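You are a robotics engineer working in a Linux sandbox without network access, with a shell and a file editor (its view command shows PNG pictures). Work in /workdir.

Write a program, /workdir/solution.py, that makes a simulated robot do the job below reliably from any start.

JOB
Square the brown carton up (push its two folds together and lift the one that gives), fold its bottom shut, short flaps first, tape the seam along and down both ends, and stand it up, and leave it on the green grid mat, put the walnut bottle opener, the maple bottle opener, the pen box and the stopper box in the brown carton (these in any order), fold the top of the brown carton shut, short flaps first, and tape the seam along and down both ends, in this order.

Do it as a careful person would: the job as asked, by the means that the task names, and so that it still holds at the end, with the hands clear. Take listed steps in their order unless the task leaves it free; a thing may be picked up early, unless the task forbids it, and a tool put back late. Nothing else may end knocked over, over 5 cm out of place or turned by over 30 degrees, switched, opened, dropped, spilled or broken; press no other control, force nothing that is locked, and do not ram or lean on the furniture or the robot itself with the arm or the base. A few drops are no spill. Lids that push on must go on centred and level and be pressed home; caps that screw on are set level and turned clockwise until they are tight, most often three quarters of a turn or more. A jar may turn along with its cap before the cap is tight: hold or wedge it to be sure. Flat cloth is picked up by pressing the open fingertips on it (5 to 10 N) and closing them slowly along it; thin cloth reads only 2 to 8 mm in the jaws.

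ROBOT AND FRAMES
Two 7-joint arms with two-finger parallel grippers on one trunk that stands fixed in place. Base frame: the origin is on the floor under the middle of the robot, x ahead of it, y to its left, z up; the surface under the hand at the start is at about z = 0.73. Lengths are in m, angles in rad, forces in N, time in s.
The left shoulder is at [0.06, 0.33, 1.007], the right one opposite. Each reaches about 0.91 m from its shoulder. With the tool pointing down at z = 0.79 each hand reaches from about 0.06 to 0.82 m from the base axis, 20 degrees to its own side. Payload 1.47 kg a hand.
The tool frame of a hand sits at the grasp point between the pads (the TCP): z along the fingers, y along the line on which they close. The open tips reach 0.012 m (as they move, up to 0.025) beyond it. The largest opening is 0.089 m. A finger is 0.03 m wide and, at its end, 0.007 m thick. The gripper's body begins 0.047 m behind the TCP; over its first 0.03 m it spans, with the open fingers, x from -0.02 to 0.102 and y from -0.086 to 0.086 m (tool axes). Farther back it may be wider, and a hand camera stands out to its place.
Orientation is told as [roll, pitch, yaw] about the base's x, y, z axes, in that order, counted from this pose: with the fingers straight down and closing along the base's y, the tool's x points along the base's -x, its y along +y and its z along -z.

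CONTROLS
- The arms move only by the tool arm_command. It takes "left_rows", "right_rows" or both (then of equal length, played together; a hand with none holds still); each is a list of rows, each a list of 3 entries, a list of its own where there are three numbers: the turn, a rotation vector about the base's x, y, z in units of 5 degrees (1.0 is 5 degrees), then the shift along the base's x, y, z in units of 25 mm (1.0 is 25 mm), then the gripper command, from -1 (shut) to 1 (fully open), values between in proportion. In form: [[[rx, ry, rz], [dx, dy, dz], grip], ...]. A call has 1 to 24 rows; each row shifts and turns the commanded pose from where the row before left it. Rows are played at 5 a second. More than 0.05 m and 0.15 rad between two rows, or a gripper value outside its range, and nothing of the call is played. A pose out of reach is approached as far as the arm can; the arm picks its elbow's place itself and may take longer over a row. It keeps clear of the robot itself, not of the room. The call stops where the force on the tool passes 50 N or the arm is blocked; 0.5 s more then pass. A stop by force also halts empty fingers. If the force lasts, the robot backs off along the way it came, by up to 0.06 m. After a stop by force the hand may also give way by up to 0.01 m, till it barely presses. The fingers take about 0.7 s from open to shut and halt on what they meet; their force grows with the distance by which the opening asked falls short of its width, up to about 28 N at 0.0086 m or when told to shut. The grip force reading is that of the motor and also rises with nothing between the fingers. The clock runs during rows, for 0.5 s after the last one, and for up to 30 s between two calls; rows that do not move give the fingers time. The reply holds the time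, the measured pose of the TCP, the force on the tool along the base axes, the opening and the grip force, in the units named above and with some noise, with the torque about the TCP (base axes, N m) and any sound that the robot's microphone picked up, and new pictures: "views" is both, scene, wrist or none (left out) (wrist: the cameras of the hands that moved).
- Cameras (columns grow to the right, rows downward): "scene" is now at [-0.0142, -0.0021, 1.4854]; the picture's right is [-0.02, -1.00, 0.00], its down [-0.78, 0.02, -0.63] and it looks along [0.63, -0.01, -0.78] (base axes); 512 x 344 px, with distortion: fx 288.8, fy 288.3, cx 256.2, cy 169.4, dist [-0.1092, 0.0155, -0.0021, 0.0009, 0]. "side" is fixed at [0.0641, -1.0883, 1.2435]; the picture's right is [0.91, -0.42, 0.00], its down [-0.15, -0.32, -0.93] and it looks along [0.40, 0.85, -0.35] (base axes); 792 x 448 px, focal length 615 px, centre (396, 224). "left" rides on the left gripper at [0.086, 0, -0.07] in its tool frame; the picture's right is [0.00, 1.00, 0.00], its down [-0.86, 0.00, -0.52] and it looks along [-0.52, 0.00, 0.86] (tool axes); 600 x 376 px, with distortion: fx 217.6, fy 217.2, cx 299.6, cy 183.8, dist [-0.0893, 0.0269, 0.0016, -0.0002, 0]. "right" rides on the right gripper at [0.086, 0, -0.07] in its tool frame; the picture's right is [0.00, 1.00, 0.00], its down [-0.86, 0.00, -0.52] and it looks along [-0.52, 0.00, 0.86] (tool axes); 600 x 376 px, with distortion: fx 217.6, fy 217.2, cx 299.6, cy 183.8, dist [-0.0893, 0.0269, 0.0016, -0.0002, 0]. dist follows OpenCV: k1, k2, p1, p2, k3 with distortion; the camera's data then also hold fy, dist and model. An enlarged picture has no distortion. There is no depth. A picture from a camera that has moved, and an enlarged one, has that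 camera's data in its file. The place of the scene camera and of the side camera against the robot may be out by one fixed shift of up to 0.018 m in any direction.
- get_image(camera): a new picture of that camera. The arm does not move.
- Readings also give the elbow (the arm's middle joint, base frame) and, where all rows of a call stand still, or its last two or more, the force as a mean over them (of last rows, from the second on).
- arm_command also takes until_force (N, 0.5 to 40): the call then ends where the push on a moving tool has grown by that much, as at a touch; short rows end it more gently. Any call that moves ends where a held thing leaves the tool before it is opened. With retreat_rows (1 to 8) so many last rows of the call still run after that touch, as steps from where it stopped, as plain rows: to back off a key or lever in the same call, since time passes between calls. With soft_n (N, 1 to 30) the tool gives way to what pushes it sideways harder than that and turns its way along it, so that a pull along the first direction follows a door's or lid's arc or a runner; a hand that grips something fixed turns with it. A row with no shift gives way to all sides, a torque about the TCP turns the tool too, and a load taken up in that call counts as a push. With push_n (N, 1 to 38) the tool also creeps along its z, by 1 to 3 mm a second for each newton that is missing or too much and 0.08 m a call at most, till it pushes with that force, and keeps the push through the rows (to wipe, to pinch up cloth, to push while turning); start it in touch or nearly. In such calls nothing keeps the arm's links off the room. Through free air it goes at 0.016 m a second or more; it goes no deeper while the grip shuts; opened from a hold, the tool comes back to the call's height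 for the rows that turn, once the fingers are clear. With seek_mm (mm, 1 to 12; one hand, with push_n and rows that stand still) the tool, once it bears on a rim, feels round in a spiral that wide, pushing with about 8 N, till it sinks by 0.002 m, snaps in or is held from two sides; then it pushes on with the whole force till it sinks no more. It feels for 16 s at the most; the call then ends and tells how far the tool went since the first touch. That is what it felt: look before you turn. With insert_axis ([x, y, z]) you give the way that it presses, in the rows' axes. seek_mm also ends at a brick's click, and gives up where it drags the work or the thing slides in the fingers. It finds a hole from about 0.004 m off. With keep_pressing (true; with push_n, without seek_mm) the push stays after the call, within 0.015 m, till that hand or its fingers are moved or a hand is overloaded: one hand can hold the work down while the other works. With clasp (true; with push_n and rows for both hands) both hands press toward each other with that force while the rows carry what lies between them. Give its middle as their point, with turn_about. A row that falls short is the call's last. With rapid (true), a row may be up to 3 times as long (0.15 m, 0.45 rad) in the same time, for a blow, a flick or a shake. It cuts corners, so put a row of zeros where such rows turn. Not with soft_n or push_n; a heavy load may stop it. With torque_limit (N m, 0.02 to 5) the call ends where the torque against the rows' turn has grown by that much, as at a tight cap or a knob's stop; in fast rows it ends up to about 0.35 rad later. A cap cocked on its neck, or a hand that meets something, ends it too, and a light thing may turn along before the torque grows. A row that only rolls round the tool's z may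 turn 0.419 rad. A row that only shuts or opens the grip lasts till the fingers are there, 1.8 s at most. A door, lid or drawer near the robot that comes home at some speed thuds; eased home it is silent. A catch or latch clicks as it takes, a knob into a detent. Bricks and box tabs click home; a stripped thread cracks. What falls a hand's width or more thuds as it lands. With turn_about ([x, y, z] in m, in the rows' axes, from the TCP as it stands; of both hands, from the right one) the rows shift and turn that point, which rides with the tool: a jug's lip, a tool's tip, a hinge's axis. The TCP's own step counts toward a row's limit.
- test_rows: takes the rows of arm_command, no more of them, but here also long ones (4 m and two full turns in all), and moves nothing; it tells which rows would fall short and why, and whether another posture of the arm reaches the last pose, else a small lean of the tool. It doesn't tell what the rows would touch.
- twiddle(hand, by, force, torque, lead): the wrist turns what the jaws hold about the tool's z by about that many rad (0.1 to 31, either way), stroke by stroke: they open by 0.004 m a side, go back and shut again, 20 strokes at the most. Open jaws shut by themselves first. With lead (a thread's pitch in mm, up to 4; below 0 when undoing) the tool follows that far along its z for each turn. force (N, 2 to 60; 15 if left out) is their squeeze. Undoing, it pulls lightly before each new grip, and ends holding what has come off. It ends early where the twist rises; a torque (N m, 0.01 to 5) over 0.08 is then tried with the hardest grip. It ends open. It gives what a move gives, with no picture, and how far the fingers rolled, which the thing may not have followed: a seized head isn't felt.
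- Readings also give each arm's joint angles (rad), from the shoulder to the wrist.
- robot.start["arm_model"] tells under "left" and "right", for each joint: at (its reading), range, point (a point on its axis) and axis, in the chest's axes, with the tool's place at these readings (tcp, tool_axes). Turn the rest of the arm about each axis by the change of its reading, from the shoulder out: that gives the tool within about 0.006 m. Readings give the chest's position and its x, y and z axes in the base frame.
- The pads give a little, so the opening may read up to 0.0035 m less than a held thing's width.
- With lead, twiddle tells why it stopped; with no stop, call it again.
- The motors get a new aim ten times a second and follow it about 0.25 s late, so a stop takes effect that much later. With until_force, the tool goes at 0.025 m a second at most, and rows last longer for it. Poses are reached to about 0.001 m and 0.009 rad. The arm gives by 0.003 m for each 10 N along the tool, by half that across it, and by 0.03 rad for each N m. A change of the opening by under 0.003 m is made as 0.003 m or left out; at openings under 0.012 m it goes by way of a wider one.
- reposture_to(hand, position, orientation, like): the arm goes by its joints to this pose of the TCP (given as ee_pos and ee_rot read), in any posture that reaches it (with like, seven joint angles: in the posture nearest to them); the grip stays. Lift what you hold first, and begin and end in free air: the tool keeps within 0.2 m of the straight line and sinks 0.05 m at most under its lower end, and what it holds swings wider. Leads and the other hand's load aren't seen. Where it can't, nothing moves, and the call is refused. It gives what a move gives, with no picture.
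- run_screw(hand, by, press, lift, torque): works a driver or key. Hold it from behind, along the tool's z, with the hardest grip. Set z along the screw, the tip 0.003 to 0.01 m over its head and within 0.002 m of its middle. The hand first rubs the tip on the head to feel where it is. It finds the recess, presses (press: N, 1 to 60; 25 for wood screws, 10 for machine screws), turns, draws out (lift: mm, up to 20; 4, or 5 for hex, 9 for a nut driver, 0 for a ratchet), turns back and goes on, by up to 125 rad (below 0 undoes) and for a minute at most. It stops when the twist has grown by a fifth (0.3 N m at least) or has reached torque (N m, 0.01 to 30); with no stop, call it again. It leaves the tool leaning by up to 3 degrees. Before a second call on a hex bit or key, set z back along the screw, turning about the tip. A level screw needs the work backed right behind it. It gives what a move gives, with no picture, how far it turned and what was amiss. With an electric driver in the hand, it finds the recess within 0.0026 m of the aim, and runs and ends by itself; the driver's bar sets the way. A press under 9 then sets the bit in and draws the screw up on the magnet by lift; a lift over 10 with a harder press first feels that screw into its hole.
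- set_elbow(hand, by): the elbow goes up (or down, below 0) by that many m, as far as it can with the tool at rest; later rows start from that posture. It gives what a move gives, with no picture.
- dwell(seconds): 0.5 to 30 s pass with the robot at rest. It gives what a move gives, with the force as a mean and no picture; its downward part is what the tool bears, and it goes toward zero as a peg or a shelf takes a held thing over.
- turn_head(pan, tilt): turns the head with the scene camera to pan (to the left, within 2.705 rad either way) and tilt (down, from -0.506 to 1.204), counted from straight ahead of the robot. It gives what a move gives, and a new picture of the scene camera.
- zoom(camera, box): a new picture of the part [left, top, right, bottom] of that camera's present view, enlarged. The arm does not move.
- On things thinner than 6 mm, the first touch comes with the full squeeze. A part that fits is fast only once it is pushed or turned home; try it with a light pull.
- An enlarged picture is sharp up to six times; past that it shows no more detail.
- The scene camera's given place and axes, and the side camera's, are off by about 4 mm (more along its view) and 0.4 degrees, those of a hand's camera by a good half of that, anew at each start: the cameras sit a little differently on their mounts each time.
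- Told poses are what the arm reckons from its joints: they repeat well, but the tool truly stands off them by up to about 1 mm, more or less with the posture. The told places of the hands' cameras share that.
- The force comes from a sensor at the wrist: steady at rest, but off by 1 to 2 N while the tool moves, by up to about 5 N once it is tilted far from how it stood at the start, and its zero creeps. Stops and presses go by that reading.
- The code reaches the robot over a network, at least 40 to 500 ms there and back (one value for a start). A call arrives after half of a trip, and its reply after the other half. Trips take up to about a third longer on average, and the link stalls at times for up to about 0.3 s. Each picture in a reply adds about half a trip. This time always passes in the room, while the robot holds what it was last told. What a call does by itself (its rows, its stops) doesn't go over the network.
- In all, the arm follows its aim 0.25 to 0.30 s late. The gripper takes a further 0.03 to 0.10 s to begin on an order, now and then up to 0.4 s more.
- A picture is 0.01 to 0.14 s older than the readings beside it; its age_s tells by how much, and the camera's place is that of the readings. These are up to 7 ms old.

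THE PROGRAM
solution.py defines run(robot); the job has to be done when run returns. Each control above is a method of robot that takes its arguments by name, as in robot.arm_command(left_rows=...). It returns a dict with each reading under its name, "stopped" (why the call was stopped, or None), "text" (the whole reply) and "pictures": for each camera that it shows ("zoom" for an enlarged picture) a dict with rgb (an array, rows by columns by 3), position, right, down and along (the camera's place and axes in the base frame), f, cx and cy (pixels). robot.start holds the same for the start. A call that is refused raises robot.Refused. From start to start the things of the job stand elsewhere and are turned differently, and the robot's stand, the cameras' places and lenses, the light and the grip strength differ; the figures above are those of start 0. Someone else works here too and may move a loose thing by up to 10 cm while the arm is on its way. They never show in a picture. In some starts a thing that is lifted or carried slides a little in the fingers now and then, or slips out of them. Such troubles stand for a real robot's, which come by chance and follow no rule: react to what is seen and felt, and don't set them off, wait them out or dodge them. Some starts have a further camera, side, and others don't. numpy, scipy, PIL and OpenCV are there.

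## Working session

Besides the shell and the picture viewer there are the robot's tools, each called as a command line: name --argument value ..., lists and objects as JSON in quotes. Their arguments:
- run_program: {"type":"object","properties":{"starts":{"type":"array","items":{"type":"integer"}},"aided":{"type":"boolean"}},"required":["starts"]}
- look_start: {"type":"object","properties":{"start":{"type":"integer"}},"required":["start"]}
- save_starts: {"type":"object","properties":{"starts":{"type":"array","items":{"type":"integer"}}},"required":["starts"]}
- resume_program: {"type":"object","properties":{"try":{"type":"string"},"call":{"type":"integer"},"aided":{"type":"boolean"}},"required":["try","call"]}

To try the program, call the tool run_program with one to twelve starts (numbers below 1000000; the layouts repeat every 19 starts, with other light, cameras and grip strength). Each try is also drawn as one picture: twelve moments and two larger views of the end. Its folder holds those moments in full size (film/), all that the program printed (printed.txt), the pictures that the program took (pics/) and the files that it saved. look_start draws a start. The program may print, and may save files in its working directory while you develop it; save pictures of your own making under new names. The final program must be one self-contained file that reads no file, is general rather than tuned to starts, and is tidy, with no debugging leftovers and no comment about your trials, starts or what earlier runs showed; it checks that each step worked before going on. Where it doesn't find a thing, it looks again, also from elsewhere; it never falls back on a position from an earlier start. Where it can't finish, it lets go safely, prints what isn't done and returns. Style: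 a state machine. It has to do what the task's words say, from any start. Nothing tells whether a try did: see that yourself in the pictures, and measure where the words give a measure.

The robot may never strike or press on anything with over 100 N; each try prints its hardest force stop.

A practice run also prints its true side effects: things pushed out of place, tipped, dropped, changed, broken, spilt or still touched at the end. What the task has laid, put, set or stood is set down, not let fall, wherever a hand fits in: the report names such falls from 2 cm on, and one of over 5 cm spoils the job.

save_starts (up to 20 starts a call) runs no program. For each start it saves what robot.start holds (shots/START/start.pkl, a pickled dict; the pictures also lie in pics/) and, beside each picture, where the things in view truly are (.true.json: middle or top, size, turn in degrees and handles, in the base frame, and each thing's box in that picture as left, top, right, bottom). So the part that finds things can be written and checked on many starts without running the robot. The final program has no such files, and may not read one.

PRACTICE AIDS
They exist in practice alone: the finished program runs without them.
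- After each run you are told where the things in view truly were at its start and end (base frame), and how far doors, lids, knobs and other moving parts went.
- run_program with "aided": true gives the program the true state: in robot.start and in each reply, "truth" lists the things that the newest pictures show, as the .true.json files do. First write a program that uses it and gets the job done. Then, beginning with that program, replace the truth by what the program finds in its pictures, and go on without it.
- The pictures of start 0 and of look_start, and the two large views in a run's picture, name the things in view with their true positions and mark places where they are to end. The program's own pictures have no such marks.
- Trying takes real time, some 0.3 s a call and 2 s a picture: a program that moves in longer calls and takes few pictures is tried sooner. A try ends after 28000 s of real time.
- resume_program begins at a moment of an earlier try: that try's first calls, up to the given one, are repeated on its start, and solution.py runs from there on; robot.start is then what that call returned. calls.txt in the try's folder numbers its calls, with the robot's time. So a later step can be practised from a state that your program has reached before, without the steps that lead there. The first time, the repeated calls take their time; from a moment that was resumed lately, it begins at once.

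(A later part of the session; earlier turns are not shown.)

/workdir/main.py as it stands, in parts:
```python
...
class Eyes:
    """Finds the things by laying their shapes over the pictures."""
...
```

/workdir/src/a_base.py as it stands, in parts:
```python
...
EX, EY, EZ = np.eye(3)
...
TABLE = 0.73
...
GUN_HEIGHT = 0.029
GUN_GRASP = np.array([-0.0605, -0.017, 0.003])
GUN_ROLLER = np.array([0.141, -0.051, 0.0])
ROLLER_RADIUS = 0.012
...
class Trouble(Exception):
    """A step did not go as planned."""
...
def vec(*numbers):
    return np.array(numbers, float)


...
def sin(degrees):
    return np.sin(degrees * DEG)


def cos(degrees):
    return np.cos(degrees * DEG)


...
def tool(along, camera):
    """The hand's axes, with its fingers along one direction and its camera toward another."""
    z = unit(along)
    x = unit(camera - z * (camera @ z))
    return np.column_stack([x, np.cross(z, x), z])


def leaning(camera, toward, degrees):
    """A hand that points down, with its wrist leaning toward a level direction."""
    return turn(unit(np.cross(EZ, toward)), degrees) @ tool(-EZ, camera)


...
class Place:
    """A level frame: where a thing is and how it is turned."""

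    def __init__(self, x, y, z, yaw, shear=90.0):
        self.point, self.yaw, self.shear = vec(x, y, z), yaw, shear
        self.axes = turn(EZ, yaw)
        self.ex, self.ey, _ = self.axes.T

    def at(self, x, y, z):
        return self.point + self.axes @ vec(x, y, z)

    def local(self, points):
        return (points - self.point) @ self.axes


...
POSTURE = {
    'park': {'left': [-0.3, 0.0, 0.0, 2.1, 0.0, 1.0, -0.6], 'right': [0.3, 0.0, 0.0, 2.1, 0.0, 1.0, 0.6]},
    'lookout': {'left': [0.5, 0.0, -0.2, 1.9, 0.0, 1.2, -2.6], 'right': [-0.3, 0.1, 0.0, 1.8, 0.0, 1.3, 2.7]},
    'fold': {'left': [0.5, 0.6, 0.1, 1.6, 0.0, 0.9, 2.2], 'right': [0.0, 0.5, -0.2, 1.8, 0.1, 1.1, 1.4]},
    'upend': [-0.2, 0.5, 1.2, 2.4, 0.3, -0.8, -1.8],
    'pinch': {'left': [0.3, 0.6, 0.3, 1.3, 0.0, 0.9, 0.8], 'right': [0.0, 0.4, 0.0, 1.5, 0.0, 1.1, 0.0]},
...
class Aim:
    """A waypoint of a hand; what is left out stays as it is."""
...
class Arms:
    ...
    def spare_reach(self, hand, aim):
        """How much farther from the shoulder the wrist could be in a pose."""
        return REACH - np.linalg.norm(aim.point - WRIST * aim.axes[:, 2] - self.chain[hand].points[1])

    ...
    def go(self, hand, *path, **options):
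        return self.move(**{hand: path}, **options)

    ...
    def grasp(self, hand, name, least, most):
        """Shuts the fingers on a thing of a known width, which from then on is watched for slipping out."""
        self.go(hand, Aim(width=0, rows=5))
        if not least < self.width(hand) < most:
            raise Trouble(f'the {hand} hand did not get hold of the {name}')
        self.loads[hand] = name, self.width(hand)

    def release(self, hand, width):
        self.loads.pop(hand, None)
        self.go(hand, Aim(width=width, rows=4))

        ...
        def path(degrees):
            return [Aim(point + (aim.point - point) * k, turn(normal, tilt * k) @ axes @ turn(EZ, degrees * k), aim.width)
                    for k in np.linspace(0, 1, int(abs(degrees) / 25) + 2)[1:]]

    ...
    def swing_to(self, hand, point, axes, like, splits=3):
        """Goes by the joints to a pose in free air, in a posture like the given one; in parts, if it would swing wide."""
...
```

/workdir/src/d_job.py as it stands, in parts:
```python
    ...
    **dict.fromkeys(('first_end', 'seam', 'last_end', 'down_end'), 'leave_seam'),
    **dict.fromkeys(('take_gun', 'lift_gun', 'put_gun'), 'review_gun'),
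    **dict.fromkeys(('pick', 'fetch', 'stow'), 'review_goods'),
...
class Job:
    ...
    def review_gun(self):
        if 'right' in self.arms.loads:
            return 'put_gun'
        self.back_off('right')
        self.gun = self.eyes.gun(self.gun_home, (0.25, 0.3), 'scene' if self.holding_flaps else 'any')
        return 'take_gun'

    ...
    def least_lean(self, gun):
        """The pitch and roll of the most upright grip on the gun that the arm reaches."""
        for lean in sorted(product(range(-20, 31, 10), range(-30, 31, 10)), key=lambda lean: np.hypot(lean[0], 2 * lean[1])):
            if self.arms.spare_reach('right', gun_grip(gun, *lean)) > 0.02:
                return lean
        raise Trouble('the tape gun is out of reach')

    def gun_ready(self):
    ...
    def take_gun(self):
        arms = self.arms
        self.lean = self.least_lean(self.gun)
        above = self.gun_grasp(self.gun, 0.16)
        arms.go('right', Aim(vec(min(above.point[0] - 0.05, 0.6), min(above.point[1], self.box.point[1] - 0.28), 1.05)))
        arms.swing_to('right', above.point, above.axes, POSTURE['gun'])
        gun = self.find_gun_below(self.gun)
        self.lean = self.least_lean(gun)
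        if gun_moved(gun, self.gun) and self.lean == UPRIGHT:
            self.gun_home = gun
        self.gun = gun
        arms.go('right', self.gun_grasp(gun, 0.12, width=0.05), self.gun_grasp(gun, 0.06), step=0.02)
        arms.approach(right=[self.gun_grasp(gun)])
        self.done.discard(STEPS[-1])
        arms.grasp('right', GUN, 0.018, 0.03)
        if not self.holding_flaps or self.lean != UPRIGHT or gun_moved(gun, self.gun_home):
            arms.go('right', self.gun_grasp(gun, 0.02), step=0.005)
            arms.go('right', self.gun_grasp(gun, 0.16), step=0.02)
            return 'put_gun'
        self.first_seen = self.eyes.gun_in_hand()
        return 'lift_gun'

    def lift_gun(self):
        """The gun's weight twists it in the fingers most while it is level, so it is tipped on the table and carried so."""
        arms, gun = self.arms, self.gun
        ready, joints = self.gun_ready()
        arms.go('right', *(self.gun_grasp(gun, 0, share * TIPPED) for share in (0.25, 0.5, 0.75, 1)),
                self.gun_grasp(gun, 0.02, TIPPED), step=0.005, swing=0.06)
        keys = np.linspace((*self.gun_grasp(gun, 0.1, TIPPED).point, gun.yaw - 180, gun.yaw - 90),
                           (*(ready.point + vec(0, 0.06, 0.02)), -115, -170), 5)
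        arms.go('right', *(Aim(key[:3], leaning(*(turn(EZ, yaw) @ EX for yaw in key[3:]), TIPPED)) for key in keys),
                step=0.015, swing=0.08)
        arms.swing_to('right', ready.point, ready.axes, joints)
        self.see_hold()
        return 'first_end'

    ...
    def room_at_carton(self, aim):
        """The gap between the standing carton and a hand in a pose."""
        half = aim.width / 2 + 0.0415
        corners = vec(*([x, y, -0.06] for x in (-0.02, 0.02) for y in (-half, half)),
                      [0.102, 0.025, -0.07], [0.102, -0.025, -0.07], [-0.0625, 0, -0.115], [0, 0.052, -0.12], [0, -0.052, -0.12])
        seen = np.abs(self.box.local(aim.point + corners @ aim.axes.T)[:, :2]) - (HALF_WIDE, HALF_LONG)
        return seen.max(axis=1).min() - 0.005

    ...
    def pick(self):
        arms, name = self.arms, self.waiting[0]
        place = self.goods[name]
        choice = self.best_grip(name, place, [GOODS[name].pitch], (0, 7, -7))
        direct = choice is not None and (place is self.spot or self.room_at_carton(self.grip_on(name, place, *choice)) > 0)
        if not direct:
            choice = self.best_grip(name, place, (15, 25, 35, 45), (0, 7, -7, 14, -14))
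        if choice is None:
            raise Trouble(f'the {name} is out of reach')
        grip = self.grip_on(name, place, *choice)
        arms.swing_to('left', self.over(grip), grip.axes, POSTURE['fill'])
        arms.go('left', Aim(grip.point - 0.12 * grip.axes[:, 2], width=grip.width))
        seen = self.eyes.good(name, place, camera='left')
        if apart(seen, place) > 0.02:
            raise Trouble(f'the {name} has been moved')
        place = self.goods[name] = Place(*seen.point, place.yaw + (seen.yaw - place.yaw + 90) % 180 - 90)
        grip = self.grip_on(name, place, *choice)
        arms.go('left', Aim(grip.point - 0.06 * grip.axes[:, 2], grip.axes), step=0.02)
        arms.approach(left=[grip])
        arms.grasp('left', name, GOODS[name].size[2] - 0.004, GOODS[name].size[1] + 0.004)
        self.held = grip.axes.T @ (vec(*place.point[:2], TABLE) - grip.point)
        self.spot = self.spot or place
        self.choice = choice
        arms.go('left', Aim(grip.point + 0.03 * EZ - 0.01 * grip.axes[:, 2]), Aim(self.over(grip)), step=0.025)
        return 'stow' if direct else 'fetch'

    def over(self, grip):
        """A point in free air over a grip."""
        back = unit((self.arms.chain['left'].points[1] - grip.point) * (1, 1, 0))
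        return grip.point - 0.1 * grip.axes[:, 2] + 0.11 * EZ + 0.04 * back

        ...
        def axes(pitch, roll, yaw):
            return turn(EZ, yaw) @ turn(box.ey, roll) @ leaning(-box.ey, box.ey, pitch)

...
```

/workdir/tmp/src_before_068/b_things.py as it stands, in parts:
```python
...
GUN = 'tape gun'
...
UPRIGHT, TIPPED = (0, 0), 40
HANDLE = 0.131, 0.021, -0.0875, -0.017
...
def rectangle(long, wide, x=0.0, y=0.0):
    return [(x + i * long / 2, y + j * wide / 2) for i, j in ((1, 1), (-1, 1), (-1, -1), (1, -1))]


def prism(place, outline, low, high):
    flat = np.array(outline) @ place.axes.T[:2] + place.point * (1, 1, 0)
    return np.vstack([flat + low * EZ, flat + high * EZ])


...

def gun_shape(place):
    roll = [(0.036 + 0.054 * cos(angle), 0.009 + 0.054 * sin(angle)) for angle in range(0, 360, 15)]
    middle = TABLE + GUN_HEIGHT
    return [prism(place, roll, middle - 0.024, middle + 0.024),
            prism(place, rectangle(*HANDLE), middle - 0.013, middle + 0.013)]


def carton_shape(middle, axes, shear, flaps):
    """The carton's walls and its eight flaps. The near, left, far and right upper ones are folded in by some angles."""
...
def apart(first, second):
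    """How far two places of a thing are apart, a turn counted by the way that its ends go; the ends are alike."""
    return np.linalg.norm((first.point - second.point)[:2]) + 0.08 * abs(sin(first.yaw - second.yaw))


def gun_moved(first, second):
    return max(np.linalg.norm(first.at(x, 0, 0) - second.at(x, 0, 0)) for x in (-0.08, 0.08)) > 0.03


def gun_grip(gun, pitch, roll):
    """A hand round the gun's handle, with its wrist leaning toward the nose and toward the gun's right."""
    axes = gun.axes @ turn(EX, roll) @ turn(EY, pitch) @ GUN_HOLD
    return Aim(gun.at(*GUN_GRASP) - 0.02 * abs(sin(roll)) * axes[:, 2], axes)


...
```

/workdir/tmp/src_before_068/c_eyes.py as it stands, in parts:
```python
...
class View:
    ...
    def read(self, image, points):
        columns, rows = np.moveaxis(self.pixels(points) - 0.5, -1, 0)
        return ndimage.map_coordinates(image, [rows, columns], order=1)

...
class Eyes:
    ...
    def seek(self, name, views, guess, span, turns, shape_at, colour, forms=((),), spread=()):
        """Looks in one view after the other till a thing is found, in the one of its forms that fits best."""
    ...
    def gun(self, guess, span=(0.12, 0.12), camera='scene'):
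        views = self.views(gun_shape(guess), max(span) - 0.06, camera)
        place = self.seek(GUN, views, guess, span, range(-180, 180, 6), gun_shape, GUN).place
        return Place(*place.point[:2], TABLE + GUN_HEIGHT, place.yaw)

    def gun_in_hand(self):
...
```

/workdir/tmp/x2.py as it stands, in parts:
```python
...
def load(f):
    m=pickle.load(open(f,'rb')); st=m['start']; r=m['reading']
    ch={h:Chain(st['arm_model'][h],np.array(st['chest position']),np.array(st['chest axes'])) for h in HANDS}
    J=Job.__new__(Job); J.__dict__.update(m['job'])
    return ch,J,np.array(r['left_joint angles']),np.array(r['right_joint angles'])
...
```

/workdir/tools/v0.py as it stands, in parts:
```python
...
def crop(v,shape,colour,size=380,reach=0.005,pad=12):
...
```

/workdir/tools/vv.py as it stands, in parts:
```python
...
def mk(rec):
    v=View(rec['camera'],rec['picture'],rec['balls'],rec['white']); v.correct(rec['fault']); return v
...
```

```bash
cd /workdir && ls runs | tr '\n' ' '; echo; grep -H "slipped\|fell over\|turned in" runs/0[5-6]*/printed.txt | sed 's/printed.txt//' | cut -c1-150; cat dev.py; cat tools/lg
```

```text
002_start0 003_start10 004_start0 005_start0 006_start0 007_start0 008_start0 009_start0 010_start0 011_start0 012_start0 013_start0 014_start0 015_start0 016_start0 017_start0 018_start0 019_start0 020_start0 021_start0 022_start0 023_start0 024_start0 025_start0 026_start0 027_start0 028_start0 029_start2 030_start0 031_start0 032_start0 033_start0 034_start0 035_start0 036_start0 037_start0 038_start0 039_start0 040_start0 041_start0 042_start0 043_start0 044_start2 044_start7 045_start2 046_start2 047_start26 047_start29 048_start26 048_start29 049_start26 050_start26 051_start29 051_start32 051_start35 052_start25 052_start29 052_start32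 052_start33 052_start35 053_start25 053_start32 054_start29 054_start32 055_start29 055_start32 056_start29 056_start32 056_start40 056_start41 056_start42 056_start43 057_start45 057_start50 057_start52 057_start54 057_start56 057_start59 058_start45 059_start45 060_start58 060_start60 060_start61 060_start62 060_start63 060_start65 060_start66 060_start68 060_start72 060_start74 061_start62 061_start63 061_start65 061_start72 062_start72 063_start63 064_start62 065_start72 066_start63 067_start29 067_start45 067_start59 067_start72 068_start59 069_start100 069_start101 069_start103 069_start104 069_start106 069_start107 069_start108 069_start109 069_start111 069_start112 069_start113 069_start115 
runs/054_start29/:236:review_goods 240:review_carton 244:pick 251:stow 262:pick 269:stow 281:short_flaps 290:long_flaps 298:shut 302:take_gun !! take_
runs/054_start29/:316:review_gun 316:put_gun 325:take_gun !! take_gun: the tape gun has turned in the fingers
runs/054_start29/:403:review_gun 403:put_gun 412:take_gun 423:first_end 437:seam 447:last_end 450:down_end 455:leave_seam !! leave_seam: the tape gun 
runs/057_start52/:0:survey 12:find_things 17:make_room 27:make_room 28:square 48:upend 57:overfold 65:short_flaps 74:long_flaps 82:shut 87:take_gun 10
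runs/057_start52/:233:review_goods 237:review_carton 241:pick 248:stow 260:short_flaps 269:long_flaps 277:shut 282:take_gun 295:first_end 312:seam 317
runs/057_start54/:0:survey 13:find_things 18:make_room 26:make_room 27:square 47:upend 57:overfold 65:short_flaps 74:long_flaps 82:shut 87:take_gun 10
runs/060_start62/:first_end: the tape gun slipped out of the right hand
runs/060_start63/:take_gun: the tape gun has turned in the fingers
runs/060_start66/:stow: the pen box slipped out of the left hand
runs/061_start62/:0:survey 11:find_things 16:make_room 17:square 37:upend 47:overfold 55:short_flaps 64:long_flaps 72:shut 77:take_gun 92:first_end 11
runs/069_start100/:0:survey 11:find_things 16:make_room 17:square 36:upend 46:overfold 54:short_flaps 63:long_flaps 71:shut 76:take_gun 84:lift_gun 89
runs/069_start100/:139:review_gun 143:take_gun 152:put_gun 161:check_tape 169:turn_over 185:pick 192:stow 203:pick !! pick: the stopper box slipped ou
runs/069_start103/:0:survey 11:find_things 16:make_room 17:square 36:upend 46:overfold 54:short_flaps 63:long_flaps 71:shut 76:take_gun 84:lift_gun !!
runs/069_start103/:264:review_goods 268:review_carton 272:pick 279:stow 293:short_flaps 302:long_flaps 310:shut 314:take_gun 322:lift_gun !! lift_gun:
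runs/069_start104/:0:survey 11:find_things 16:make_room 24:make_room 25:square 44:upend 53:overfold 62:short_flaps 71:long_flaps 79:shut 84:take_gun 9
runs/069_start104/:285:review_gun 289:take_gun 298:put_gun 306:take_gun 314:lift_gun !! lift_gun: the tape gun has turned in the fingers
runs/069_start104/:320:review_gun 320:put_gun 329:take_gun 337:lift_gun 342:first_end 366:seam 375:last_end 380:down_end 385:leave_seam 390:put_gun !!
runs/069_start104/:392:review_gun 396:take_gun 405:put_gun !! put_gun: the tape gun slipped out of the right hand
runs/069_start107/:0:survey 11:find_things 16:make_room 17:square 36:upend 45:overfold 54:short_flaps 63:long_flaps 71:shut 76:take_gun 84:lift_gun 89
runs/069_start109/:0:survey 11:find_things 16:make_room 26:make_room 27:square 46:upend 55:overfold 63:short_flaps 72:long_flaps 80:shut 85:take_gun 9
runs/069_start109/:185:review_goods 189:review_carton 193:pick 203:stow 214:pick 221:stow 233:pick 240:stow !! stow: the walnut bottle opener slipped 
runs/069_start109/:246:review_goods !! the walnut bottle opener fell over the carton and is not on the table
runs/069_start113/:0:survey 13:find_things 18:make_room 19:square 38:upend 48:overfold 57:short_flaps 66:long_flaps 74:shut 79:take_gun 87:lift_gun 92
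runs/069_start113/:295:review_gun 299:take_gun 308:put_gun !! put_gun: the tape gun slipped out of the right hand
runs/069_start113/:311:review_gun 315:take_gun 324:put_gun 332:take_gun 340:lift_gun 345:first_end 370:seam 379:last_end 384:down_end 389:leave_seam !
"""development harness: logging, truth, state save/restore"""
import sys,os,pickle,json,time,traceback; sys.path.insert(0,'/workdir')
import numpy as np, main as M, lib
from main import *
np.set_printoptions(precision=4,suppress=True,linewidth=220)
CAMS=pickle.load(open('/workdir/shots/0/start.pkl','rb'))
LO,HI=np.array(CAMS['arm_model']['left']['range']).T
SHOWQ=False
class Spy:
    """wraps the robot: counts calls, keeps the truth, logs"""
    def __init__(s,robot,n0=0):
        s._r=robot; s.start=robot.start; s.Refused=robot.Refused; s.n=n0; s.truth={}; s.seen=set(); s.last=robot.start; s.note(robot.start); s.showq=SHOWQ; s.at={}; s.job=None; s.goods=False; s.prev=None; s.log=open('log.txt','w')
    def note(s,r):
        if r.get('truth'): s.seen={t['name'] for t in r['truth']}
        for t in r.get('truth') or []: s.truth[t['name']]=t
        if 'left_ee_pos' in r: s.last=r
    def moved(s):
        """loose things that changed place, and the place of held things in the hand"""
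        o=''; job=s.job
        for n in(*GOODS,'red tape gun','green grid mat'):
            if n not in s.seen: continue
            t=s.truth[n]; p=np.array(t.get('centre',t.get('top'))); hand=None
            for h,(name,_) in (job.arms.loads.items() if job else()):
                if name in n: hand=h
            if hand:
                R=Rotation.from_euler('xyz',s.last[hand+'_ee_rot']).as_matrix()@HAND_DOWN; p=R.T@(p-s.last[hand+'_ee_pos'])
            k=(hand,p,t['yaw']); old=s.at.get(n)
            if old is None or old[0]!=hand or np.linalg.norm(old[1]-p)>(0.003 if hand else 0.005) or (not hand and abs((old[2]-k[2]+90)%180-90)>4):
                s.at[n]=k
                if old: o+=f" [{n.split()[-2] if 'gun' in n else n[:3]} {'in' if hand else 'at'} {np.round(p*1000).astype(int).tolist()}{'' if hand else ' y%.0f t%s'%(t['yaw'],t.get('tilt'))}]"
        return o
    def rol(s):
        J=s.job; t=s.truth.get('red tape gun')
        if not(J and J.hold and 'right' in J.arms.loads and getattr(J,'now','') in('first_end','down_end')): return ''
        old=J.arms.reading; J.arms.reading=s.last; a=J.roller_place(); p,R=J.arms.pose('right'); J.arms.reading=old; o=f' rol {a[0]*1e3:.1f} {a[1]*1e3:.1f} {a[2]:.0f}'
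        if 'red tape gun' in s.seen:
            c=np.array(t['centre']); z=-R[:,2]; e=c-np.array(t['handles'][0]); e=unit(e); z=unit(z-e*(z@e)); x=turn(z,-np.degrees(np.arctan2(0.0173,0.0933)))@e; y=np.cross(z,x)
            q=J.box.local(c+0.1432*x-0.051*y); o+=f' true {q[1]*1e3:.1f} {(q[2]-TOP)*1e3:.1f} x{q[0]*1e3:.1f}'
        return o
    def ang(s):
        T=s.truth
        if 'brown carton' not in T: return ''
        a=' '.join(''.join(w[0] for w in n.split()[2:])[:2]+'%d'%t['now']+('' if n in s.seen else '?') for n,t in sorted(T.items()) if 'now' in t and t['now'] and not n.endswith(('back wall','right wall')) and abs(t['now'])>2.5)
        if s.goods and T['brown carton']['centre'][2]<0.79 and 'pen box' in T:
            c=T['brown carton']; B=Place(*c['centre'],c['yaw']+90)
            for n in GOODS:
                d=B.axes.T@(np.array(T[n]['centre'])-B.at(-0.077,0,-0.05))
                if abs(d[0])<0.08 and abs(d[1])<0.12 and n in s.seen: a+=f" {n[:3]}{np.round(d*1000).astype(int).tolist()}/{(T[n]['yaw']-B.yaw+45)%90-45:.0f}/{T[n].get('tilt')}"
        c=T['brown carton']; a+=' c%s y%s t%s'%(c['centre'],c['yaw'],c['tilt']); k=a.replace('?',''); same=k==getattr(s,'prev',None); s.prev=k; return '' if same else a
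    def __getattr__(s,name):
        f=getattr(s._r,name)
        def call(**k):
            s.n+=1
            try: r=f(**k)
            except s.Refused as e:
                print(s.n,name,'REFUSED',e,file=s.log,flush=True); raise
            s.note(r)
            if name in('arm_command','reposture_to','set_elbow'):
                fr=sys._getframe(1)
                while fr.f_back and not isinstance(fr.f_locals.get('self'),M.Job) and fr.f_code.co_filename.endswith('main.py'): fr=fr.f_back
                o=f"{s.n} {fr.f_code.co_name}:{fr.f_lineno} t{r['clock']:.0f}"
                for h in HANDS:
                    if not(h+'_rows' in k or k.get('hand')==h):
                        if np.linalg.norm(r[h+'_ft_force'])>3: o+=f" {h[0]}{np.linalg.norm(r[h+'_ft_force']):.0f}N"
                    else:
                        q=np.array(r[h+'_joint angles']); m=np.minimum(q-LO,HI-q)
                        o+=f" {h[0].upper()}{np.round(r[h+'_ee_pos'],3).tolist()} F{np.round(r[h+'_ft_force'],1).tolist()} w{r[h+'_gripper_width']*1000:.0f}".replace(', ',' ')
                        if m.min()<0.25: o+=f' !J{m.argmin()+1}={q[m.argmin()]:.2f}'
                        if (name=='reposture_to' and k.get('hand')==h) or (s.showq and h+'_rows' in k): o+=(' q'+str(np.round(q,1).tolist())+' e'+str(np.round(r[h+'_elbow'],2).tolist())).replace(', ',' ')
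                ex=[l[:260] if 'reach' in l else l[:90] for l in r['text'].split('\n') if l and not l.startswith(('clock','left_','right_','chest','head','left joints','right joints','stops so far'))]
                print(o+s.rol(),s.ang()+s.moved(),*ex,file=s.log,flush=True)
            return r
        return call
def tplace(t,flip=False):
    yaw=t['yaw']+(90 if t['size'][1]>t['size'][0] else 0)
    return Place(*t['centre'],yaw)
def true_place(T,name):
    try:
        if name in GOODS: return tplace(T[name])
        if name==GUN: return Place(*T['red tape gun']['centre'],T['red tape gun']['yaw'])
        t=T['brown carton']; sh=T['brown carton left wall']['now']
        if name!='standing carton': return Place(*t['centre'][:2],TABLE,t['yaw']+90,sh)
        l,r=(np.array(T[f'brown carton {h} wall']['centre']) for h in HANDS)
        if (l-r)[1]<0: l,r=r,l
        d=l-r; return Place(*(l+r)/2,np.degrees(np.arctan2(d[1],d[0]))-90,sh)
    except KeyError: return None
RealEyes=M.Eyes
class TruthEyes(RealEyes):
    """the real eyes, with every look saved and compared with the truth"""
    def view(s,camera,picture):
        v=RealEyes.view(s,camera,picture); v.rec=dict(camera=camera,picture=picture,balls=s.arms.balls(camera),white=v.white,fault=s.faults[camera]); s.recs=getattr(s,'recs',[])+[v.rec]; return v
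    def peek(s,name,hands,shape=None):
        s.recs=[]
        for h in hands: s.glance(h)
        if shape is not None: s.zoom(np.vstack(shape)*(1,1,0)+(0,0,s.arms.point['right'][2]-0.05),0.08)
        pickle.dump(dict(name=name,views=s.recs,truth=s.robot.truth,box=s.robot.job.box,pose={h:s.arms.pose(h) for h in HANDS},reading={k:v for k,v in s.arms.reading.items() if k!='pictures'}),open(f'p{s.robot.n:03d}_{name}.pkl','wb')); s.recs=[]
    def gun_in_hand(s):
        s.recs=[]; n=None
        try: n=RealEyes.gun_in_hand(s); return n
        finally:
            t=s.robot.truth.get('red tape gun'); p,R=s.arms.pose('right'); o=''
            if t: c=R.T@(np.array(t['centre'])-p); e=R.T@(np.array(t['handles'][0])-p)-c; o=f"true {np.round(c*1000,1)} {np.degrees(np.arctan2(e[2],e[0])):.1f}"
            print('   hold',None if n is None else np.round(n*[1e3,1e3,1e3,1,1],1),o,file=s.robot.log,flush=True)
            pickle.dump(dict(views=s.recs,truth=s.robot.truth,pose={h:s.arms.pose(h) for h in HANDS}),open(f'p{s.robot.n:03d}_gun.pkl','wb')); s.recs=[]
    def tape_shares(s,box,hand):
        s.recs=[]; r=RealEyes.tape_shares(s,box,hand); print('   tape',hand,np.round(r,2),file=s.robot.log,flush=True)
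        pickle.dump(dict(views=s.recs,truth=s.robot.truth,box=box),open(f'p{s.robot.n:03d}_tape.pkl','wb')); s.recs=[]; return r
    def calibrate(s,views):
        m=RealEyes.calibrate(s,views); t=s.robot.truth.get('green grid mat'); pickle.dump(dict(views=s.recs,truth=s.robot.truth),open('v_cal.pkl','wb')); s.recs=[]
        print('   cal',np.round((m.point-t['top'])[:2]*1000,1) if t else m.point,round(m.yaw,2),{c[0]:np.round(f*1000,1).tolist() for c,f in s.faults.items()},file=s.robot.log); return m
    def seek(s,name,views,guess,*a,**k):
        r=None; s.recs=[]
        try: r=RealEyes.seek(s,name,views,guess,*a,**k); return r
        finally:
            t=true_place(s.robot.truth,name); pickle.dump(dict(name=name,views=s.recs,guess=guess,true=t,truth=s.robot.truth,got=r),open(f'v{s.robot.n:03d}_{name.split()[0]}.pkl','wb'))
            o='none' if r is None else f"q{r.score:.2f} {np.round(r.form).astype(int).tolist()} "+(f"at {np.round(r.place.point[:2],3)} {r.place.yaw:.0f}" if t is None else f"err {np.round((r.place.point-t.point)[:2]*1000,1)} {(r.place.yaw-t.yaw+90)%180-90:.1f} sh{t.shear:.0f}")
            print('   see',name,s.recs[-1]['camera'] if s.recs else '',len(s.recs),o,file=s.robot.log,flush=True); s.recs=[]
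def snap(job,name,pt=None,rad=0.2,cam='side'):
    pt=job.box.point+0.04*EZ if pt is None else pt
    c=CAMS['pictures'][cam]; u=lib.proj(c,pt); d=(pt-c['position'])@c['along']; k=c['f']*rad/d; H,W=c['rgb'].shape[:2]
    try: lib.save(job.robot.zoom(camera=cam,box=[int(b) for b in(max(0,u[0]-k*W/H),max(0,u[1]-k),min(W,u[0]+k*W/H),min(H,u[1]+k))])['pictures']['zoom'],name)
    except job.robot.Refused: pass
SKIP=('robot','arms','eyes')
def drive(robot,resume=None,state='survey',until='stop',truth=True,snaps=True,after=None,force=None,patch=None):
    mem=pickle.load(open(resume,'rb')) if resume else None
    spy=Spy(robot,mem['n'] if mem else 0)
    M.Eyes=TruthEyes
    if mem: spy.start=dict(mem['start'],**{k:v for k,v in robot.start.items() if k!='pictures'}); spy.start.update({k:v for k,v in mem['reading'].items() if k not in robot.start})
    job=spy.job=M.Job(spy)
    if mem:
        job.__dict__.update(mem['job']); job.arms.point,job.arms.axes,job.arms.opening,job.arms.loads=mem['arms']; state=mem['state']; spy.truth={**mem['truth'],**spy.truth}
        job.eyes.__dict__.update(mem.get('eyes',{})); state=force or state; job.__dict__.update(patch or {})
    t0=time.time(); said=[]; M.print=lambda *a:(said.append(a),print('!!',*a),print('!!',*a,file=spy.log))
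    try:
        while True:
            pickle.dump(dict(n=spy.n,state=state,job={k:v for k,v in job.__dict__.items() if k not in SKIP},arms=(job.arms.point,job.arms.axes,job.arms.opening,job.arms.loads),truth=spy.truth,
                eyes={k:v for k,v in job.eyes.__dict__.items() if k not in('robot','r','arms','recs')},
                reading={k:v for k,v in job.arms.reading.items() if k!='pictures'},start={k:v for k,v in spy.start.items() if k!='pictures'}),open(f'm{spy.n:03d}_{state}.pkl','wb'))
            if state in(until,'stop'): break
            print(f'{spy.n}:{state}',end=' '); print('==',state,file=spy.log)
            old=job.now=state; nf=len(said); state=job.step(state)
            if (snaps or len(said)>nf and state!='stop') and job.box is not None: snap(job,f's{spy.n:03d}_{old}')
        if after: after(job)
    except Trouble as e:
        print('TROUBLE',e); print('TROUBLE',e,file=spy.log); snap(job,'s999',job.mat.point+0.15*EZ,0.3)
    except Exception: traceback.print_exc(file=sys.stdout)
    spy.log.close(); print('real',round(time.time()-t0))
    return job
#!/bin/bash
# print log of the last (or given) run, optionally from a pattern on
d=${D:-$(ls -d /workdir/runs/* | tail -1)}
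if [ -n "$1" ]; then sed -n "/== $1/,\$p" $d/log.txt | cut -c1-${W:-220}; else cut -c1-${W:-220} $d/log.txt; fi
```

```bash
cd /workdir && for f in runs/0[5-6]*/printed.txt; do n=$(grep -o "[a-z_]*: the [a-z ]* slipped\|[a-z_]*: the tape gun has turned" $f | sed 's/: the /:/; s/ slipped//; s/tape gun/gun/; s/ bottle opener//' | tr '\n' ';'); [ -n "$n" ] && echo "$(dirname $f | sed 's/runs.//') $n"; done; D=runs/069_start109 W=260 tools/lg | sed -n '/^23[3-9]/,/^25[0-5]/p' | head -50
```

```text
054_start29 take_gun:gun has turned;take_gun:gun has turned;leave_seam:gun;
057_start52 pick:pen box;leave_seam:gun;
057_start54 fetch:stopper box;
060_start62 first_end:gun;
060_start63 take_gun:gun has turned;
060_start66 stow:pen box;
061_start62 leave_seam:gun;
069_start100 put_gun:gun;pick:stopper box;
069_start103 lift_gun:gun;lift_gun:gun;
069_start104 lift_gun:gun;lift_gun:gun has turned;put_gun:gun;put_gun:gun;
069_start107 first_end:gun;
069_start109 pick:maple;stow:walnut;
069_start113 lift_gun:gun;put_gun:gun;leave_seam:gun;
233 stow:1624 t576 L[0.522 0.18 0.98] F[0.0 -0.3 0.1] w53 
== pick
234 pick:1545 t580 L[0.443 0.073 0.961] F[-0.1 -0.5 -0.2] w53 q[0.0 -0.3 0.6 2.5 -0.1 0.5 0.6] e[0.01 0.3 1.3] 
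235 pick:1546 t582 L[0.468 0.056 0.869] F[-0.6 -0.4 0.2] w70 
   see walnut bottle opener left 1 q0.74 [] err [ 1.4 -0.4] 0.5 sh90
237 pick:1552 t584 L[0.495 0.052 0.814] F[-0.4 -0.3 -0.1] w70 
238 pick:1553 t588 L[0.52 0.048 0.76] F[-0.3 -0.6 -0.2] w70 
239 pick:1554 t590 L[0.52 0.048 0.76] F[-0.1 -0.2 0.3] w43 
240 pick:1558 t594 L[0.444 0.074 0.961] F[-0.2 -0.3 -1.0] w42  [wal in [11, 0, 28]]
== stow
241 stow:1599 t597 L[0.522 0.181 0.98] F[-0.1 -0.2 -0.9] w42 q[-0.0 -0.1 0.2 2.2 0.6 0.9 -1.6] e[0.09 0.32 1.3] 
   see standing carton scene 1 q1.00 [90, -1, -1, -1, 1] err [ 0.6 -0.7] -0.0 sh90
243 stow:1613 t601 L[0.558 -0.168 0.985] F[0.1 -0.1 -0.9] w41  [wal in [13, 0, 33]]
244 stow:1615 t605 L[0.558 -0.167 0.901] F[0.1 -0.6 0.8] w0  [map at [547, -189, 758] y130 t91] [wal in [-32, -15, 127]] stopped in row 12 (left hand): the held thing left the tool; the commanded pose is now the
245 stow:1621 t607 L[0.559 -0.167 0.985] F[-0.2 -0.4 -0.2] w0  [wal at [579, -189, 773] y-136 t50]
!! stow: the walnut bottle opener slipped out of the left hand
== review_goods
247 back_off:884 t610 L[0.559 -0.167 0.985] F[0.0 -0.2 0.0] w20 
248 back_off:888 t611 L[0.553 -0.147 1.039] F[-0.3 -0.2 0.1] w20 
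249 back_off:889 t613 L[0.36 0.52 1.12] F[-0.4 -0.3 0.5] w20 q[-0.4 -0.4 -0.1 2.0 -0.0 1.5 -0.5] e[-0.0 0.31 1.3] 
252 seek:113 t620 L[0.451 0.05 1.06] F[0.0 0.0 0.1] w20 q[0.4 0.0 0.2 1.8 -0.0 1.4 -2.5] e[0.1 0.3 1.3] 
```

```bash
cd /workdir && cp -r src tmp/src_before_070 && python3 - <<'E'
import re
def sub(f,a,b,n=1):
    s=open(f).read(); assert s.count(a)>=1,(f,a); assert n!=1 or s.count(a)==1,(f,a,s.count(a)); open(f,'w').write(s.replace(a,b))
A,B,C,D=('src/'+n for n in('a_base.py','b_things.py','c_eyes.py','d_job.py'))
sub(A,'''    """A level frame: where a thing is and how it is turned."""

    def __init__(self, x, y, z, yaw, shear=90.0):
        self.point, self.yaw, self.shear = vec(x, y, z), yaw, shear
''','''    """A level frame: where a thing is and how it is turned; also the carton's shear, and whether the gun is upside down."""

    def __init__(self, x, y, z, yaw, shear=90.0, flipped=False):
        self.point, self.yaw, self.shear, self.flipped = vec(x, y, z), yaw, shear, flipped
''')
sub(A,'''GUN_ROLLER =''','''FLIPPED_GRASP = np.array([-0.132, 0.017, 0.003])
GUN_ROLLER =''')
sub(B,'''def gun_shape(place):
    roll = [(0.036 + 0.054 * cos(angle), 0.009 + 0.054 * sin(angle)) for angle in range(0, 360, 15)]
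    middle = TABLE + GUN_HEIGHT
    return [prism(place, roll, middle - 0.024, middle + 0.024),
            prism(place, rectangle(*HANDLE), middle - 0.013, middle + 0.013)]
''','''def gun_shape(place):
    """The gun's roll and handle. Upside down, its plate hides all but a segment of the roll."""
    angles, mirror = (range(15, 166, 15), (1, -1)) if place.flipped else (range(0, 360, 15), (1, 1))
    roll = vec(*((0.036 + 0.054 * cos(angle), 0.009 + 0.054 * sin(angle)) for angle in angles))
    middle = TABLE + GUN_HEIGHT
    return [prism(place, roll * mirror, middle - 0.024, middle + 0.024),
            prism(place, vec(*rectangle(*HANDLE)) * mirror, middle - 0.013, middle + 0.013)]
''')
sub(B,'''    return max(np.linalg.norm(first.at(x, 0, 0) - second.at(x, 0, 0)) for x in (-0.08, 0.08)) > 0.03
''','''    way = max(np.linalg.norm(first.at(x, 0, 0) - second.at(x, 0, 0)) for x in (-0.08, 0.08))
    return way > 0.03 or first.flipped != second.flipped
''')
sub(B,'''    return Aim(gun.at(*GUN_GRASP) - 0.02 * abs(sin(roll)) * axes[:, 2], axes)
''','''    point = gun.at(*(FLIPPED_GRASP if gun.flipped else GUN_GRASP))
    return Aim(point - 0.02 * abs(sin(roll)) * axes[:, 2], axes, 0.05)
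''')
sub(C,'''        views = self.views(gun_shape(guess), max(span) - 0.06, camera)
        place = self.seek(GUN, views, guess, span, range(-180, 180, 6), gun_shape, GUN).place
        return Place(*place.point[:2], TABLE + GUN_HEIGHT, place.yaw)
''','''        def lying(place, flipped):
            return Place(*place.point[:2], TABLE + GUN_HEIGHT, place.yaw, flipped=flipped > 0.5)

        views = self.views(gun_shape(guess), max(span) - 0.06, camera)
        place, form, _ = self.seek(GUN, views, guess, span, range(-180, 180, 6), lambda *numbers: gun_shape(lying(*numbers)),
                                   GUN, [[0], [1]], [0.001])
        return lying(place, *form)
''')
sub(D,'''        """The pitch and roll of the most upright grip on the gun that the arm reaches."""
        for lean in sorted(product(range(-20, 31, 10), range(-30, 31, 10)), key=lambda lean: np.hypot(lean[0], 2 * lean[1])):
            if self.arms.spare_reach('right', gun_grip(gun, *lean)) > 0.02:
                return lean
        raise Trouble('the tape gun is out of reach')
''','''        """The pitch and roll of the most upright grip on the gun that the arm reaches and that is clear of the carton."""
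        def cost(lean):
            return np.hypot(lean[0], 2 * lean[1]) - 5000 * min(0, self.room_at_carton(gun_grip(gun, *lean)))

        for lean in sorted(product(range(-20, 31, 10), range(-30, 31, 10)), key=cost):
            if self.arms.spare_reach('right', gun_grip(gun, *lean)) > 0.02:
                return lean
        raise Trouble('the tape gun is out of reach')
''')
sub(D,'''        if gun_moved(gun, self.gun) and self.lean == UPRIGHT:
            self.gun_home = gun
''','''        if gun_moved(gun, self.gun) and not gun_moved(self.gun, self.gun_home) and self.lean == UPRIGHT:
            self.gun_home = gun
''')
sub(D,'''        arms.grasp('right', GUN, 0.018, 0.03)
''','''        arms.grasp('right', GUN, 0.018, 0.03)
        if gun.flipped:
            return 'flip_gun'
''')
sub(D,'''    def lift_gun(self):
''','''    def flip_gun(self):
        """Turns the gun end over end. It is held by its tail, where its weight makes it swing in the fingers."""
        arms, gun = self.arms, self.gun
        tail = vec(0.4, self.gun_home.point[1], TABLE + GUN_HEIGHT + 0.004)

        def arc(end, ahead, degrees):
            """Where the tail is when it is raised about the nose."""
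            return end + 0.28 * ((1 - cos(degrees)) * ahead + sin(degrees) * EZ)

        start = arms.point['right']
        arms.go('right', *(Aim(arc(start, gun.ex, degrees)) for degrees in (15, 30, 45, 60)), Aim(start + 0.33 * EZ), step=0.015)
        arms.swing_to('right', tail + vec(0.06, 0, 0.33), tool(-EZ, EX), POSTURE['park']['right'])
        arms.go('right', Aim(axes=leaning(EX, EX, 50), rows=12), Aim(rows=3), Aim(axes=leaning(EX, -EX, 30), rows=16))
        arms.go('right', *(Aim(arc(tail, EX, degrees)) for degrees in (60, 45, 30, 15, 3)), step=0.012)
        arms.go('right', Aim(tail - 0.005 * EZ), step=0.003, touch=5)
        arms.release('right', 0.05)
        return 'review_gun'

    def lift_gun(self):
''')
sub(D,"""('take_gun', 'lift_gun', 'put_gun'), 'review_gun'),""","""('take_gun', 'flip_gun', 'lift_gun', 'put_gun'), 'review_gun'),""")
sub(D,'''        if 'right' in self.arms.loads:
            return 'put_gun'
''','''        if 'right' in self.arms.loads and not self.gun.flipped:
            return 'put_gun'
''')
sub(D,'''        if apart(seen, place) > 0.02:
            raise Trouble(f'the {name} has been moved')
        place = self.goods[name] = Place(*seen.point, place.yaw + (seen.yaw - place.yaw + 90) % 180 - 90)
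''','''        self.goods[name] = Place(*seen.point, place.yaw + (seen.yaw - place.yaw + 90) % 180 - 90)
        if apart(seen, place) > 0.02:
            arms.go('left', Aim(self.over(grip)))
            return 'pick'
        place = self.goods[name]
''')
E
python3 tools/build.py && python3 tools/dry.py 2>&1 | tail -25; cat tools/rv.py; ls runs/069_start113/v4*
```

```text
0 [ 0.55 -0.15] 42 [] 
1 [ 0.55 -0.15] 42 [] 
2 [ 0.596 -0.192] 45 ['drag', 'fetch sto'] square:1063 lreach -0.003; square:1066 lreach 0.007; square:1097 lreach -0.004; square:1100 lreach 0.002; upend:1129 lreach 0.003; upend:1131 lreach 0.005; last_end:1408 lreach 0.006; leave_seam:1436 lreach 0.007; picksto:1587 lreach 0.005; picksto:1588 lreach 0.005; picksto:1592 lreach 0.005; stowsto:1649 lreach 0.006; stowsto:1608 lreach 0.006; stowsto:1609 lreach 0.006; stowsto:1614 lreach 0.007; stowsto:1655 lreach 0.006
3 [ 0.55 -0.15] 45 ['drag'] 
4 [ 0.55 -0.1 ] 44 [] 
5 [ 0.55 -0.15] 42 [] 
6 [ 0.55 -0.15] 45 ['fetch sto'] 
7 [ 0.596 -0.15 ] 43 ['drag'] 
8 [ 0.55 -0.15] 43 [] 
9 [ 0.55  -0.179] 43 ['drag'] 
10 [ 0.528 -0.1  ] 46 ['drag'] 
11 [ 0.55 -0.1 ] 45 [] picksto:1578 lreach 0.005
12 [ 0.55 -0.17] 46 ['fetch sto'] 
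13 [ 0.55 -0.15] 44 ['fetch sto'] 
14 [ 0.55 -0.15] 43 ['drag'] 
15 [ 0.55 -0.15] 44 ['fetch sto'] 
16 [ 0.55 -0.15] 46 ['drag', 'fetch sto'] pickpen:1578 lreach 0.006
17 [ 0.55  -0.165] 42 [] 
18 [ 0.596 -0.15 ] 44 ['fetch pen'] 
"""re-run the finders on saved looks: rv.py files"""
import sys; sys.path.insert(0,'/workdir/tools')
from vv import *
def rerun(f):
    d=pickle.load(open(f,'rb')); e=M.Eyes(None,None); V=[mk(r) for r in d['views']]; n=d['name']; g=d['guess']; t=d['true']; got=[]
    e.views=lambda *a:[(lambda v=v:v) for v in V]; loc=e.locate
    def locate(*a):
        r=loc(*a); got.append(r); return r
    e.locate=locate; t0=time.time(); first=int(f.split('/')[-1][1:4])<20
    try:
        if n in GOODS: e.good(n,g,(.27,.27) if first else (.12,.12))
        elif n==GUN: e.gun(g,(.18,.16) if first else (.12,.12))
        elif n=='flat carton': e.flat_carton(g)
        elif n=='opened carton': e.lying_carton(g)
        else:
            fl=flaps_of(d['truth'],g.point[2]<0.8); e.standing_carton(g,SHUT if min(fl)>70 else (37,50,37,50) if max(fl)>25 else OPEN)
    except Trouble: pass
    r=got[-1]; o='none' if r is None else f"q{r.score:.2f} {np.round(r.more).astype(int).tolist()} "+(f"at {np.round(r.place.point[:2],3)} {r.place.yaw:.0f}" if t is None else f"err {np.round((r.place.point-t.point)[:2]*1000,1)} {(r.place.yaw-t.yaw+90)%180-90:.1f} sh{t.shear:.0f}")
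    print(f[5:-4],V[0].camera[0],o,f'{time.time()-t0:.1f}s')
if __name__=='__main__':
    for f in sys.argv[1:]: rerun(f)
runs/069_start113/v404_tape.pkl
runs/069_start113/v412_tape.pkl
runs/069_start113/v420_tape.pkl
runs/069_start113/v428_tape.pkl
runs/069_start113/v436_tape.pkl
```

```bash
cd /workdir && cat tools/vv.py | head -40; cat > tools/rg.py <<'E'
"""re-run the gun finder on saved looks"""
import sys; sys.path.insert(0,'/workdir/tools')
from vv import *
from multiprocessing import Pool
def rerun(f):
    d=pickle.load(open(f,'rb')); t=d['true']; g=d['guess']; g.flipped=False; out=[]
    T=d['truth'].get('red tape gun')
    for r in d['views']:
        e=M.Eyes(None,None); v=mk(r); got=[]
        e.views=lambda *a:[v]; loc=e.locate
        def locate(*a):
            x=loc(*a); got.append(x); return x
        e.locate=locate; t0=time.time()
        try: e.gun(g,(.25,.3) if len(d['views'])>1 or r['camera']=='scene' else (.12,.12))
        except Trouble: pass
        o=''
        for x in got:
            o+=' | none' if x is None else f" | q{x.score:.2f} "+(f"{np.round((x.place.point-t.point)[:2]*1000).astype(int).tolist()} {(x.place.yaw-t.yaw+180)%360-180:.0f}" if t else f'{np.round(x.place.point[:2],3)} {x.place.yaw:.0f}')
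        out.append((got[0].score if got[0] else 0,got[1].score if got[1] else 0,f"{f[5:-4]} {r['camera'][0]} t{T and T.get('tilt')}{o} {time.time()-t0:.1f}s"))
    return out
if __name__=='__main__':
    R=sum(Pool(6).map(rerun,sys.argv[1:]),[])
    print(len(R),'margin min/5%/median',np.round(np.percentile([a-b for a,b,_ in R],[0,5,50]),2))
    for a,b,o in R:
        if a-b<0.25 or a<0.6: print(o)
E
nproc; time tools/py tools/rg.py runs/069*/v*_tape.pkl
```

```text
"""replay saved looks: vv.py [-d] files"""
import sys,glob,time; sys.path.insert(0,'/workdir/tools')
from v0 import *
def mk(rec):
    v=View(rec['camera'],rec['picture'],rec['balls'],rec['white']); v.correct(rec['fault']); return v
def shape_of(name,p,more=(0,0,0,0)):
    if name in GOODS: return good_shape(name,p),name
    if name==GUN: return gun_shape(p),GUN
    return {'flat':lambda:lying_shape(Place(*p.point,p.yaw,2)),'opened':lambda:lying_shape(p),'standing':lambda:standing_shape(p,more)}[name.split()[0]](),'carton'
def flaps_of(T,up):
    k='top' if up else 'bottom'; return [T.get(f'brown carton {w} {k} flap',{}).get('now',0) for w in (('back','left','front','right') if up else ('front','left','back','right'))]
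if __name__=='__main__':
    ims=[]
    for f in sys.argv[2:]:
        d=pickle.load(open(f,'rb')); v=mk(d['views'][-1]); p=d['true'] or d['guess']
        ims.append(crop(v,*shape_of(d['name'],p,flaps_of(d['truth'],p.point[2]<0.8)),size=int(sys.argv[1]),pad=20))
    cv2.imwrite('/workdir/tmp/m.png',np.hstack(ims))
2
106 margin min/5%/median [-0.6  -0.21  0.39]
069_start103/v091_tape s t0 | q0.60 [0, 1] 0 | q0.40 [-4, -33] -0 5.3s
069_start113/v404_tape s t176 | q0.33 [20, 28] -84 | q0.53 [2, -1] -2 4.7s
069_start113/v404_tape s t176 | q0.25 [20, 29] -86 | q0.45 [2, 0] -2 2.7s
069_start113/v404_tape r t176 | q0.16 [-84, 16] 124 | q0.70 [-4, -1] 2 3.0s
069_start113/v412_tape s t176 | q0.35 [19, 28] -84 | q0.53 [2, -1] -2 1.8s
069_start113/v412_tape s t176 | q0.24 [21, 30] -87 | q0.45 [2, 0] -2 1.6s
069_start113/v412_tape r t176 | q0.17 [-19, -44] -93 | q0.77 [-4, 0] 2 2.9s
069_start113/v420_tape s t176 | q0.33 [20, 28] -84 | q0.52 [2, -1] -3 4.9s
069_start113/v420_tape s t176 | q0.25 [20, 29] -86 | q0.45 [2, 0] -2 4.1s
069_start113/v420_tape r t176 | q0.12 [-83, 17] 125 | q0.34 [-66, -31] -180 4.6s
069_start113/v428_tape s t176 | q0.35 [20, 28] -84 | q0.53 [2, -1] -3 1.7s
069_start113/v428_tape s t176 | q0.22 [21, 29] -86 | q0.47 [2, 0] -2 1.7s
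069_start113/v428_tape r t176 | q0.25 [-2, -8] -15 | q0.26 [-67, -35] 176 2.4s
069_start113/v436_tape s t176 | q0.35 [20, 29] -84 | q0.54 [2, -1] -2 1.7s
069_start113/v436_tape s t176 | q0.24 [21, 29] -86 | q0.47 [2, 0] -2 1.6s
069_start113/v436_tape r t176 | q0.32 [-2, -9] -16 | q0.24 [-67, -35] 176 2.3s
real	1m19.622s
user	2m32.605s
sys	0m0.542s
```

```bash
cd /workdir && cat tools/v0.py | head -40; cat > tmp/g2.py <<'E'
import sys; sys.path.insert(0,'/workdir/tools')
from vv import *
ims=[]
for f,k in (('v404',0),('v404',2),('v420',2)):
    d=pickle.load(open(f'/workdir/runs/069_start113/{f}_tape.pkl','rb')); v=mk(d['views'][k]); t=d['true']; t.flipped=True
    im=crop(v,gun_shape(t),GUN,size=480,pad=20); ims.append(im)
cv2.imwrite('/workdir/tmp/m.png',np.hstack(ims))
E
tools/py tmp/g2.py
```

```text
"""vision on the start pictures"""
import sys,time; sys.path.insert(0,'/workdir/tools')
from layouts import things
from plan import *
from dev import tplace
def draw(v,shape,colour,col=(0,0,255),im=None):
    im=v.picture['rgb'][...,::-1].copy() if im is None else im
    w,n=v.rim(shape,0.005)
    for u in v.pixels(w@np.vstack(shape)): cv2.circle(im,(int(u[0]),int(u[1])),0,col,1)
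    return im
class Rb:
    Refused=Exception
    def __init__(s,S): s.start=S
if __name__=='__main__':
  for s in map(int,sys.argv[1:]):
    T=things(s); S=pickle.load(open(f'/workdir/shots/{s}/start.pkl','rb')); r=Rb(S); e=Eyes(r,Arms(r)); t0=time.time()
    V=[e.view(c,S['pictures'][c]) for c in HANDS]; e.scene=e.view('scene',S['pictures']['scene']); e.zoom=lambda *a:e.view('scene',S['pictures']['scene'])
    m=e.calibrate(V); o=f"{s} mat {np.round((m.point-T['green grid mat']['top'])[:2]*1000,1)} {m.yaw:.1f} t{time.time()-t0:.1f}"
    v=V[0]
    for n in GOODS:
        model=lambda p:good_shape(n,Place(p[0],p[1],TABLE,p[2])); t=tplace(T[n])
        p=v.search(model,n,[vec(0.62,0.2,a) for a in range(0,360 if 'opener' in n else 180,10)],(0.28,0.28))
        if p is None: o+=f' | {n[:3]} none'; continue
        p,q,k=v.fit(model,n,p,vec(.01,.01,10)); d=(p[:2]-t.point[:2])*1000
        o+=f' | {n[:3]} {d[0]:.1f} {d[1]:.1f} {(p[2]-t.yaw+90)%180-90:.1f} q{q:.2f} k{k:.1f}'
    v=V[1]; model=lambda p:flat_shape(Place(p[0],p[1],TABLE,p[2])); t=T['brown carton']
    p=v.search(model,'carton',[vec(m.point[0],m.point[1]+.075,a) for a in range(-36,37,3)],(0.15,0.15)); p,q,k=v.fit(model,'carton',p,vec(.01,.01,5)); d=(p[:2]-t['centre'][:2])*1000
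    o+=f" | flat {d[0]:.1f} {d[1]:.1f} {p[2]-t['yaw']-90:.1f} q{q:.2f}"
    print(o,f't{time.time()-t0:.1f}')
def crop(v,shape,colour,size=380,reach=0.005,pad=12):
    w,n=v.rim(shape,0.005); P=w@np.vstack(shape); U=v.pixels(P); H,W=v.free.shape
    lo=np.clip(U.min(0)-pad,0,None).astype(int); hi=np.minimum(U.max(0)+pad,(W,H)).astype(int); k=size/(hi-lo).max()
    im=v.picture['rgb'][...,::-1]*(0.5+0.5*v.free[...,None]); like=v.likeness(colour)
    out=[]
    for x in(np.uint8(im),np.uint8(np.dstack([like*120+128]*3))):
        x=cv2.resize(x[lo[1]:hi[1],lo[0]:hi[0]],None,fx=k,fy=k,interpolation=cv2.INTER_CUBIC)
        for u in (U-lo)*k: cv2.circle(x,(int(u[0]),int(u[1])),1,(0,0,255),-1)
        c=np.zeros((size+2,size+2,3),np.uint8); c[:x.shape[0],:x.shape[1]]=x[:size+2,:size+2]; out.append(c)
    return np.vstack(out)
```

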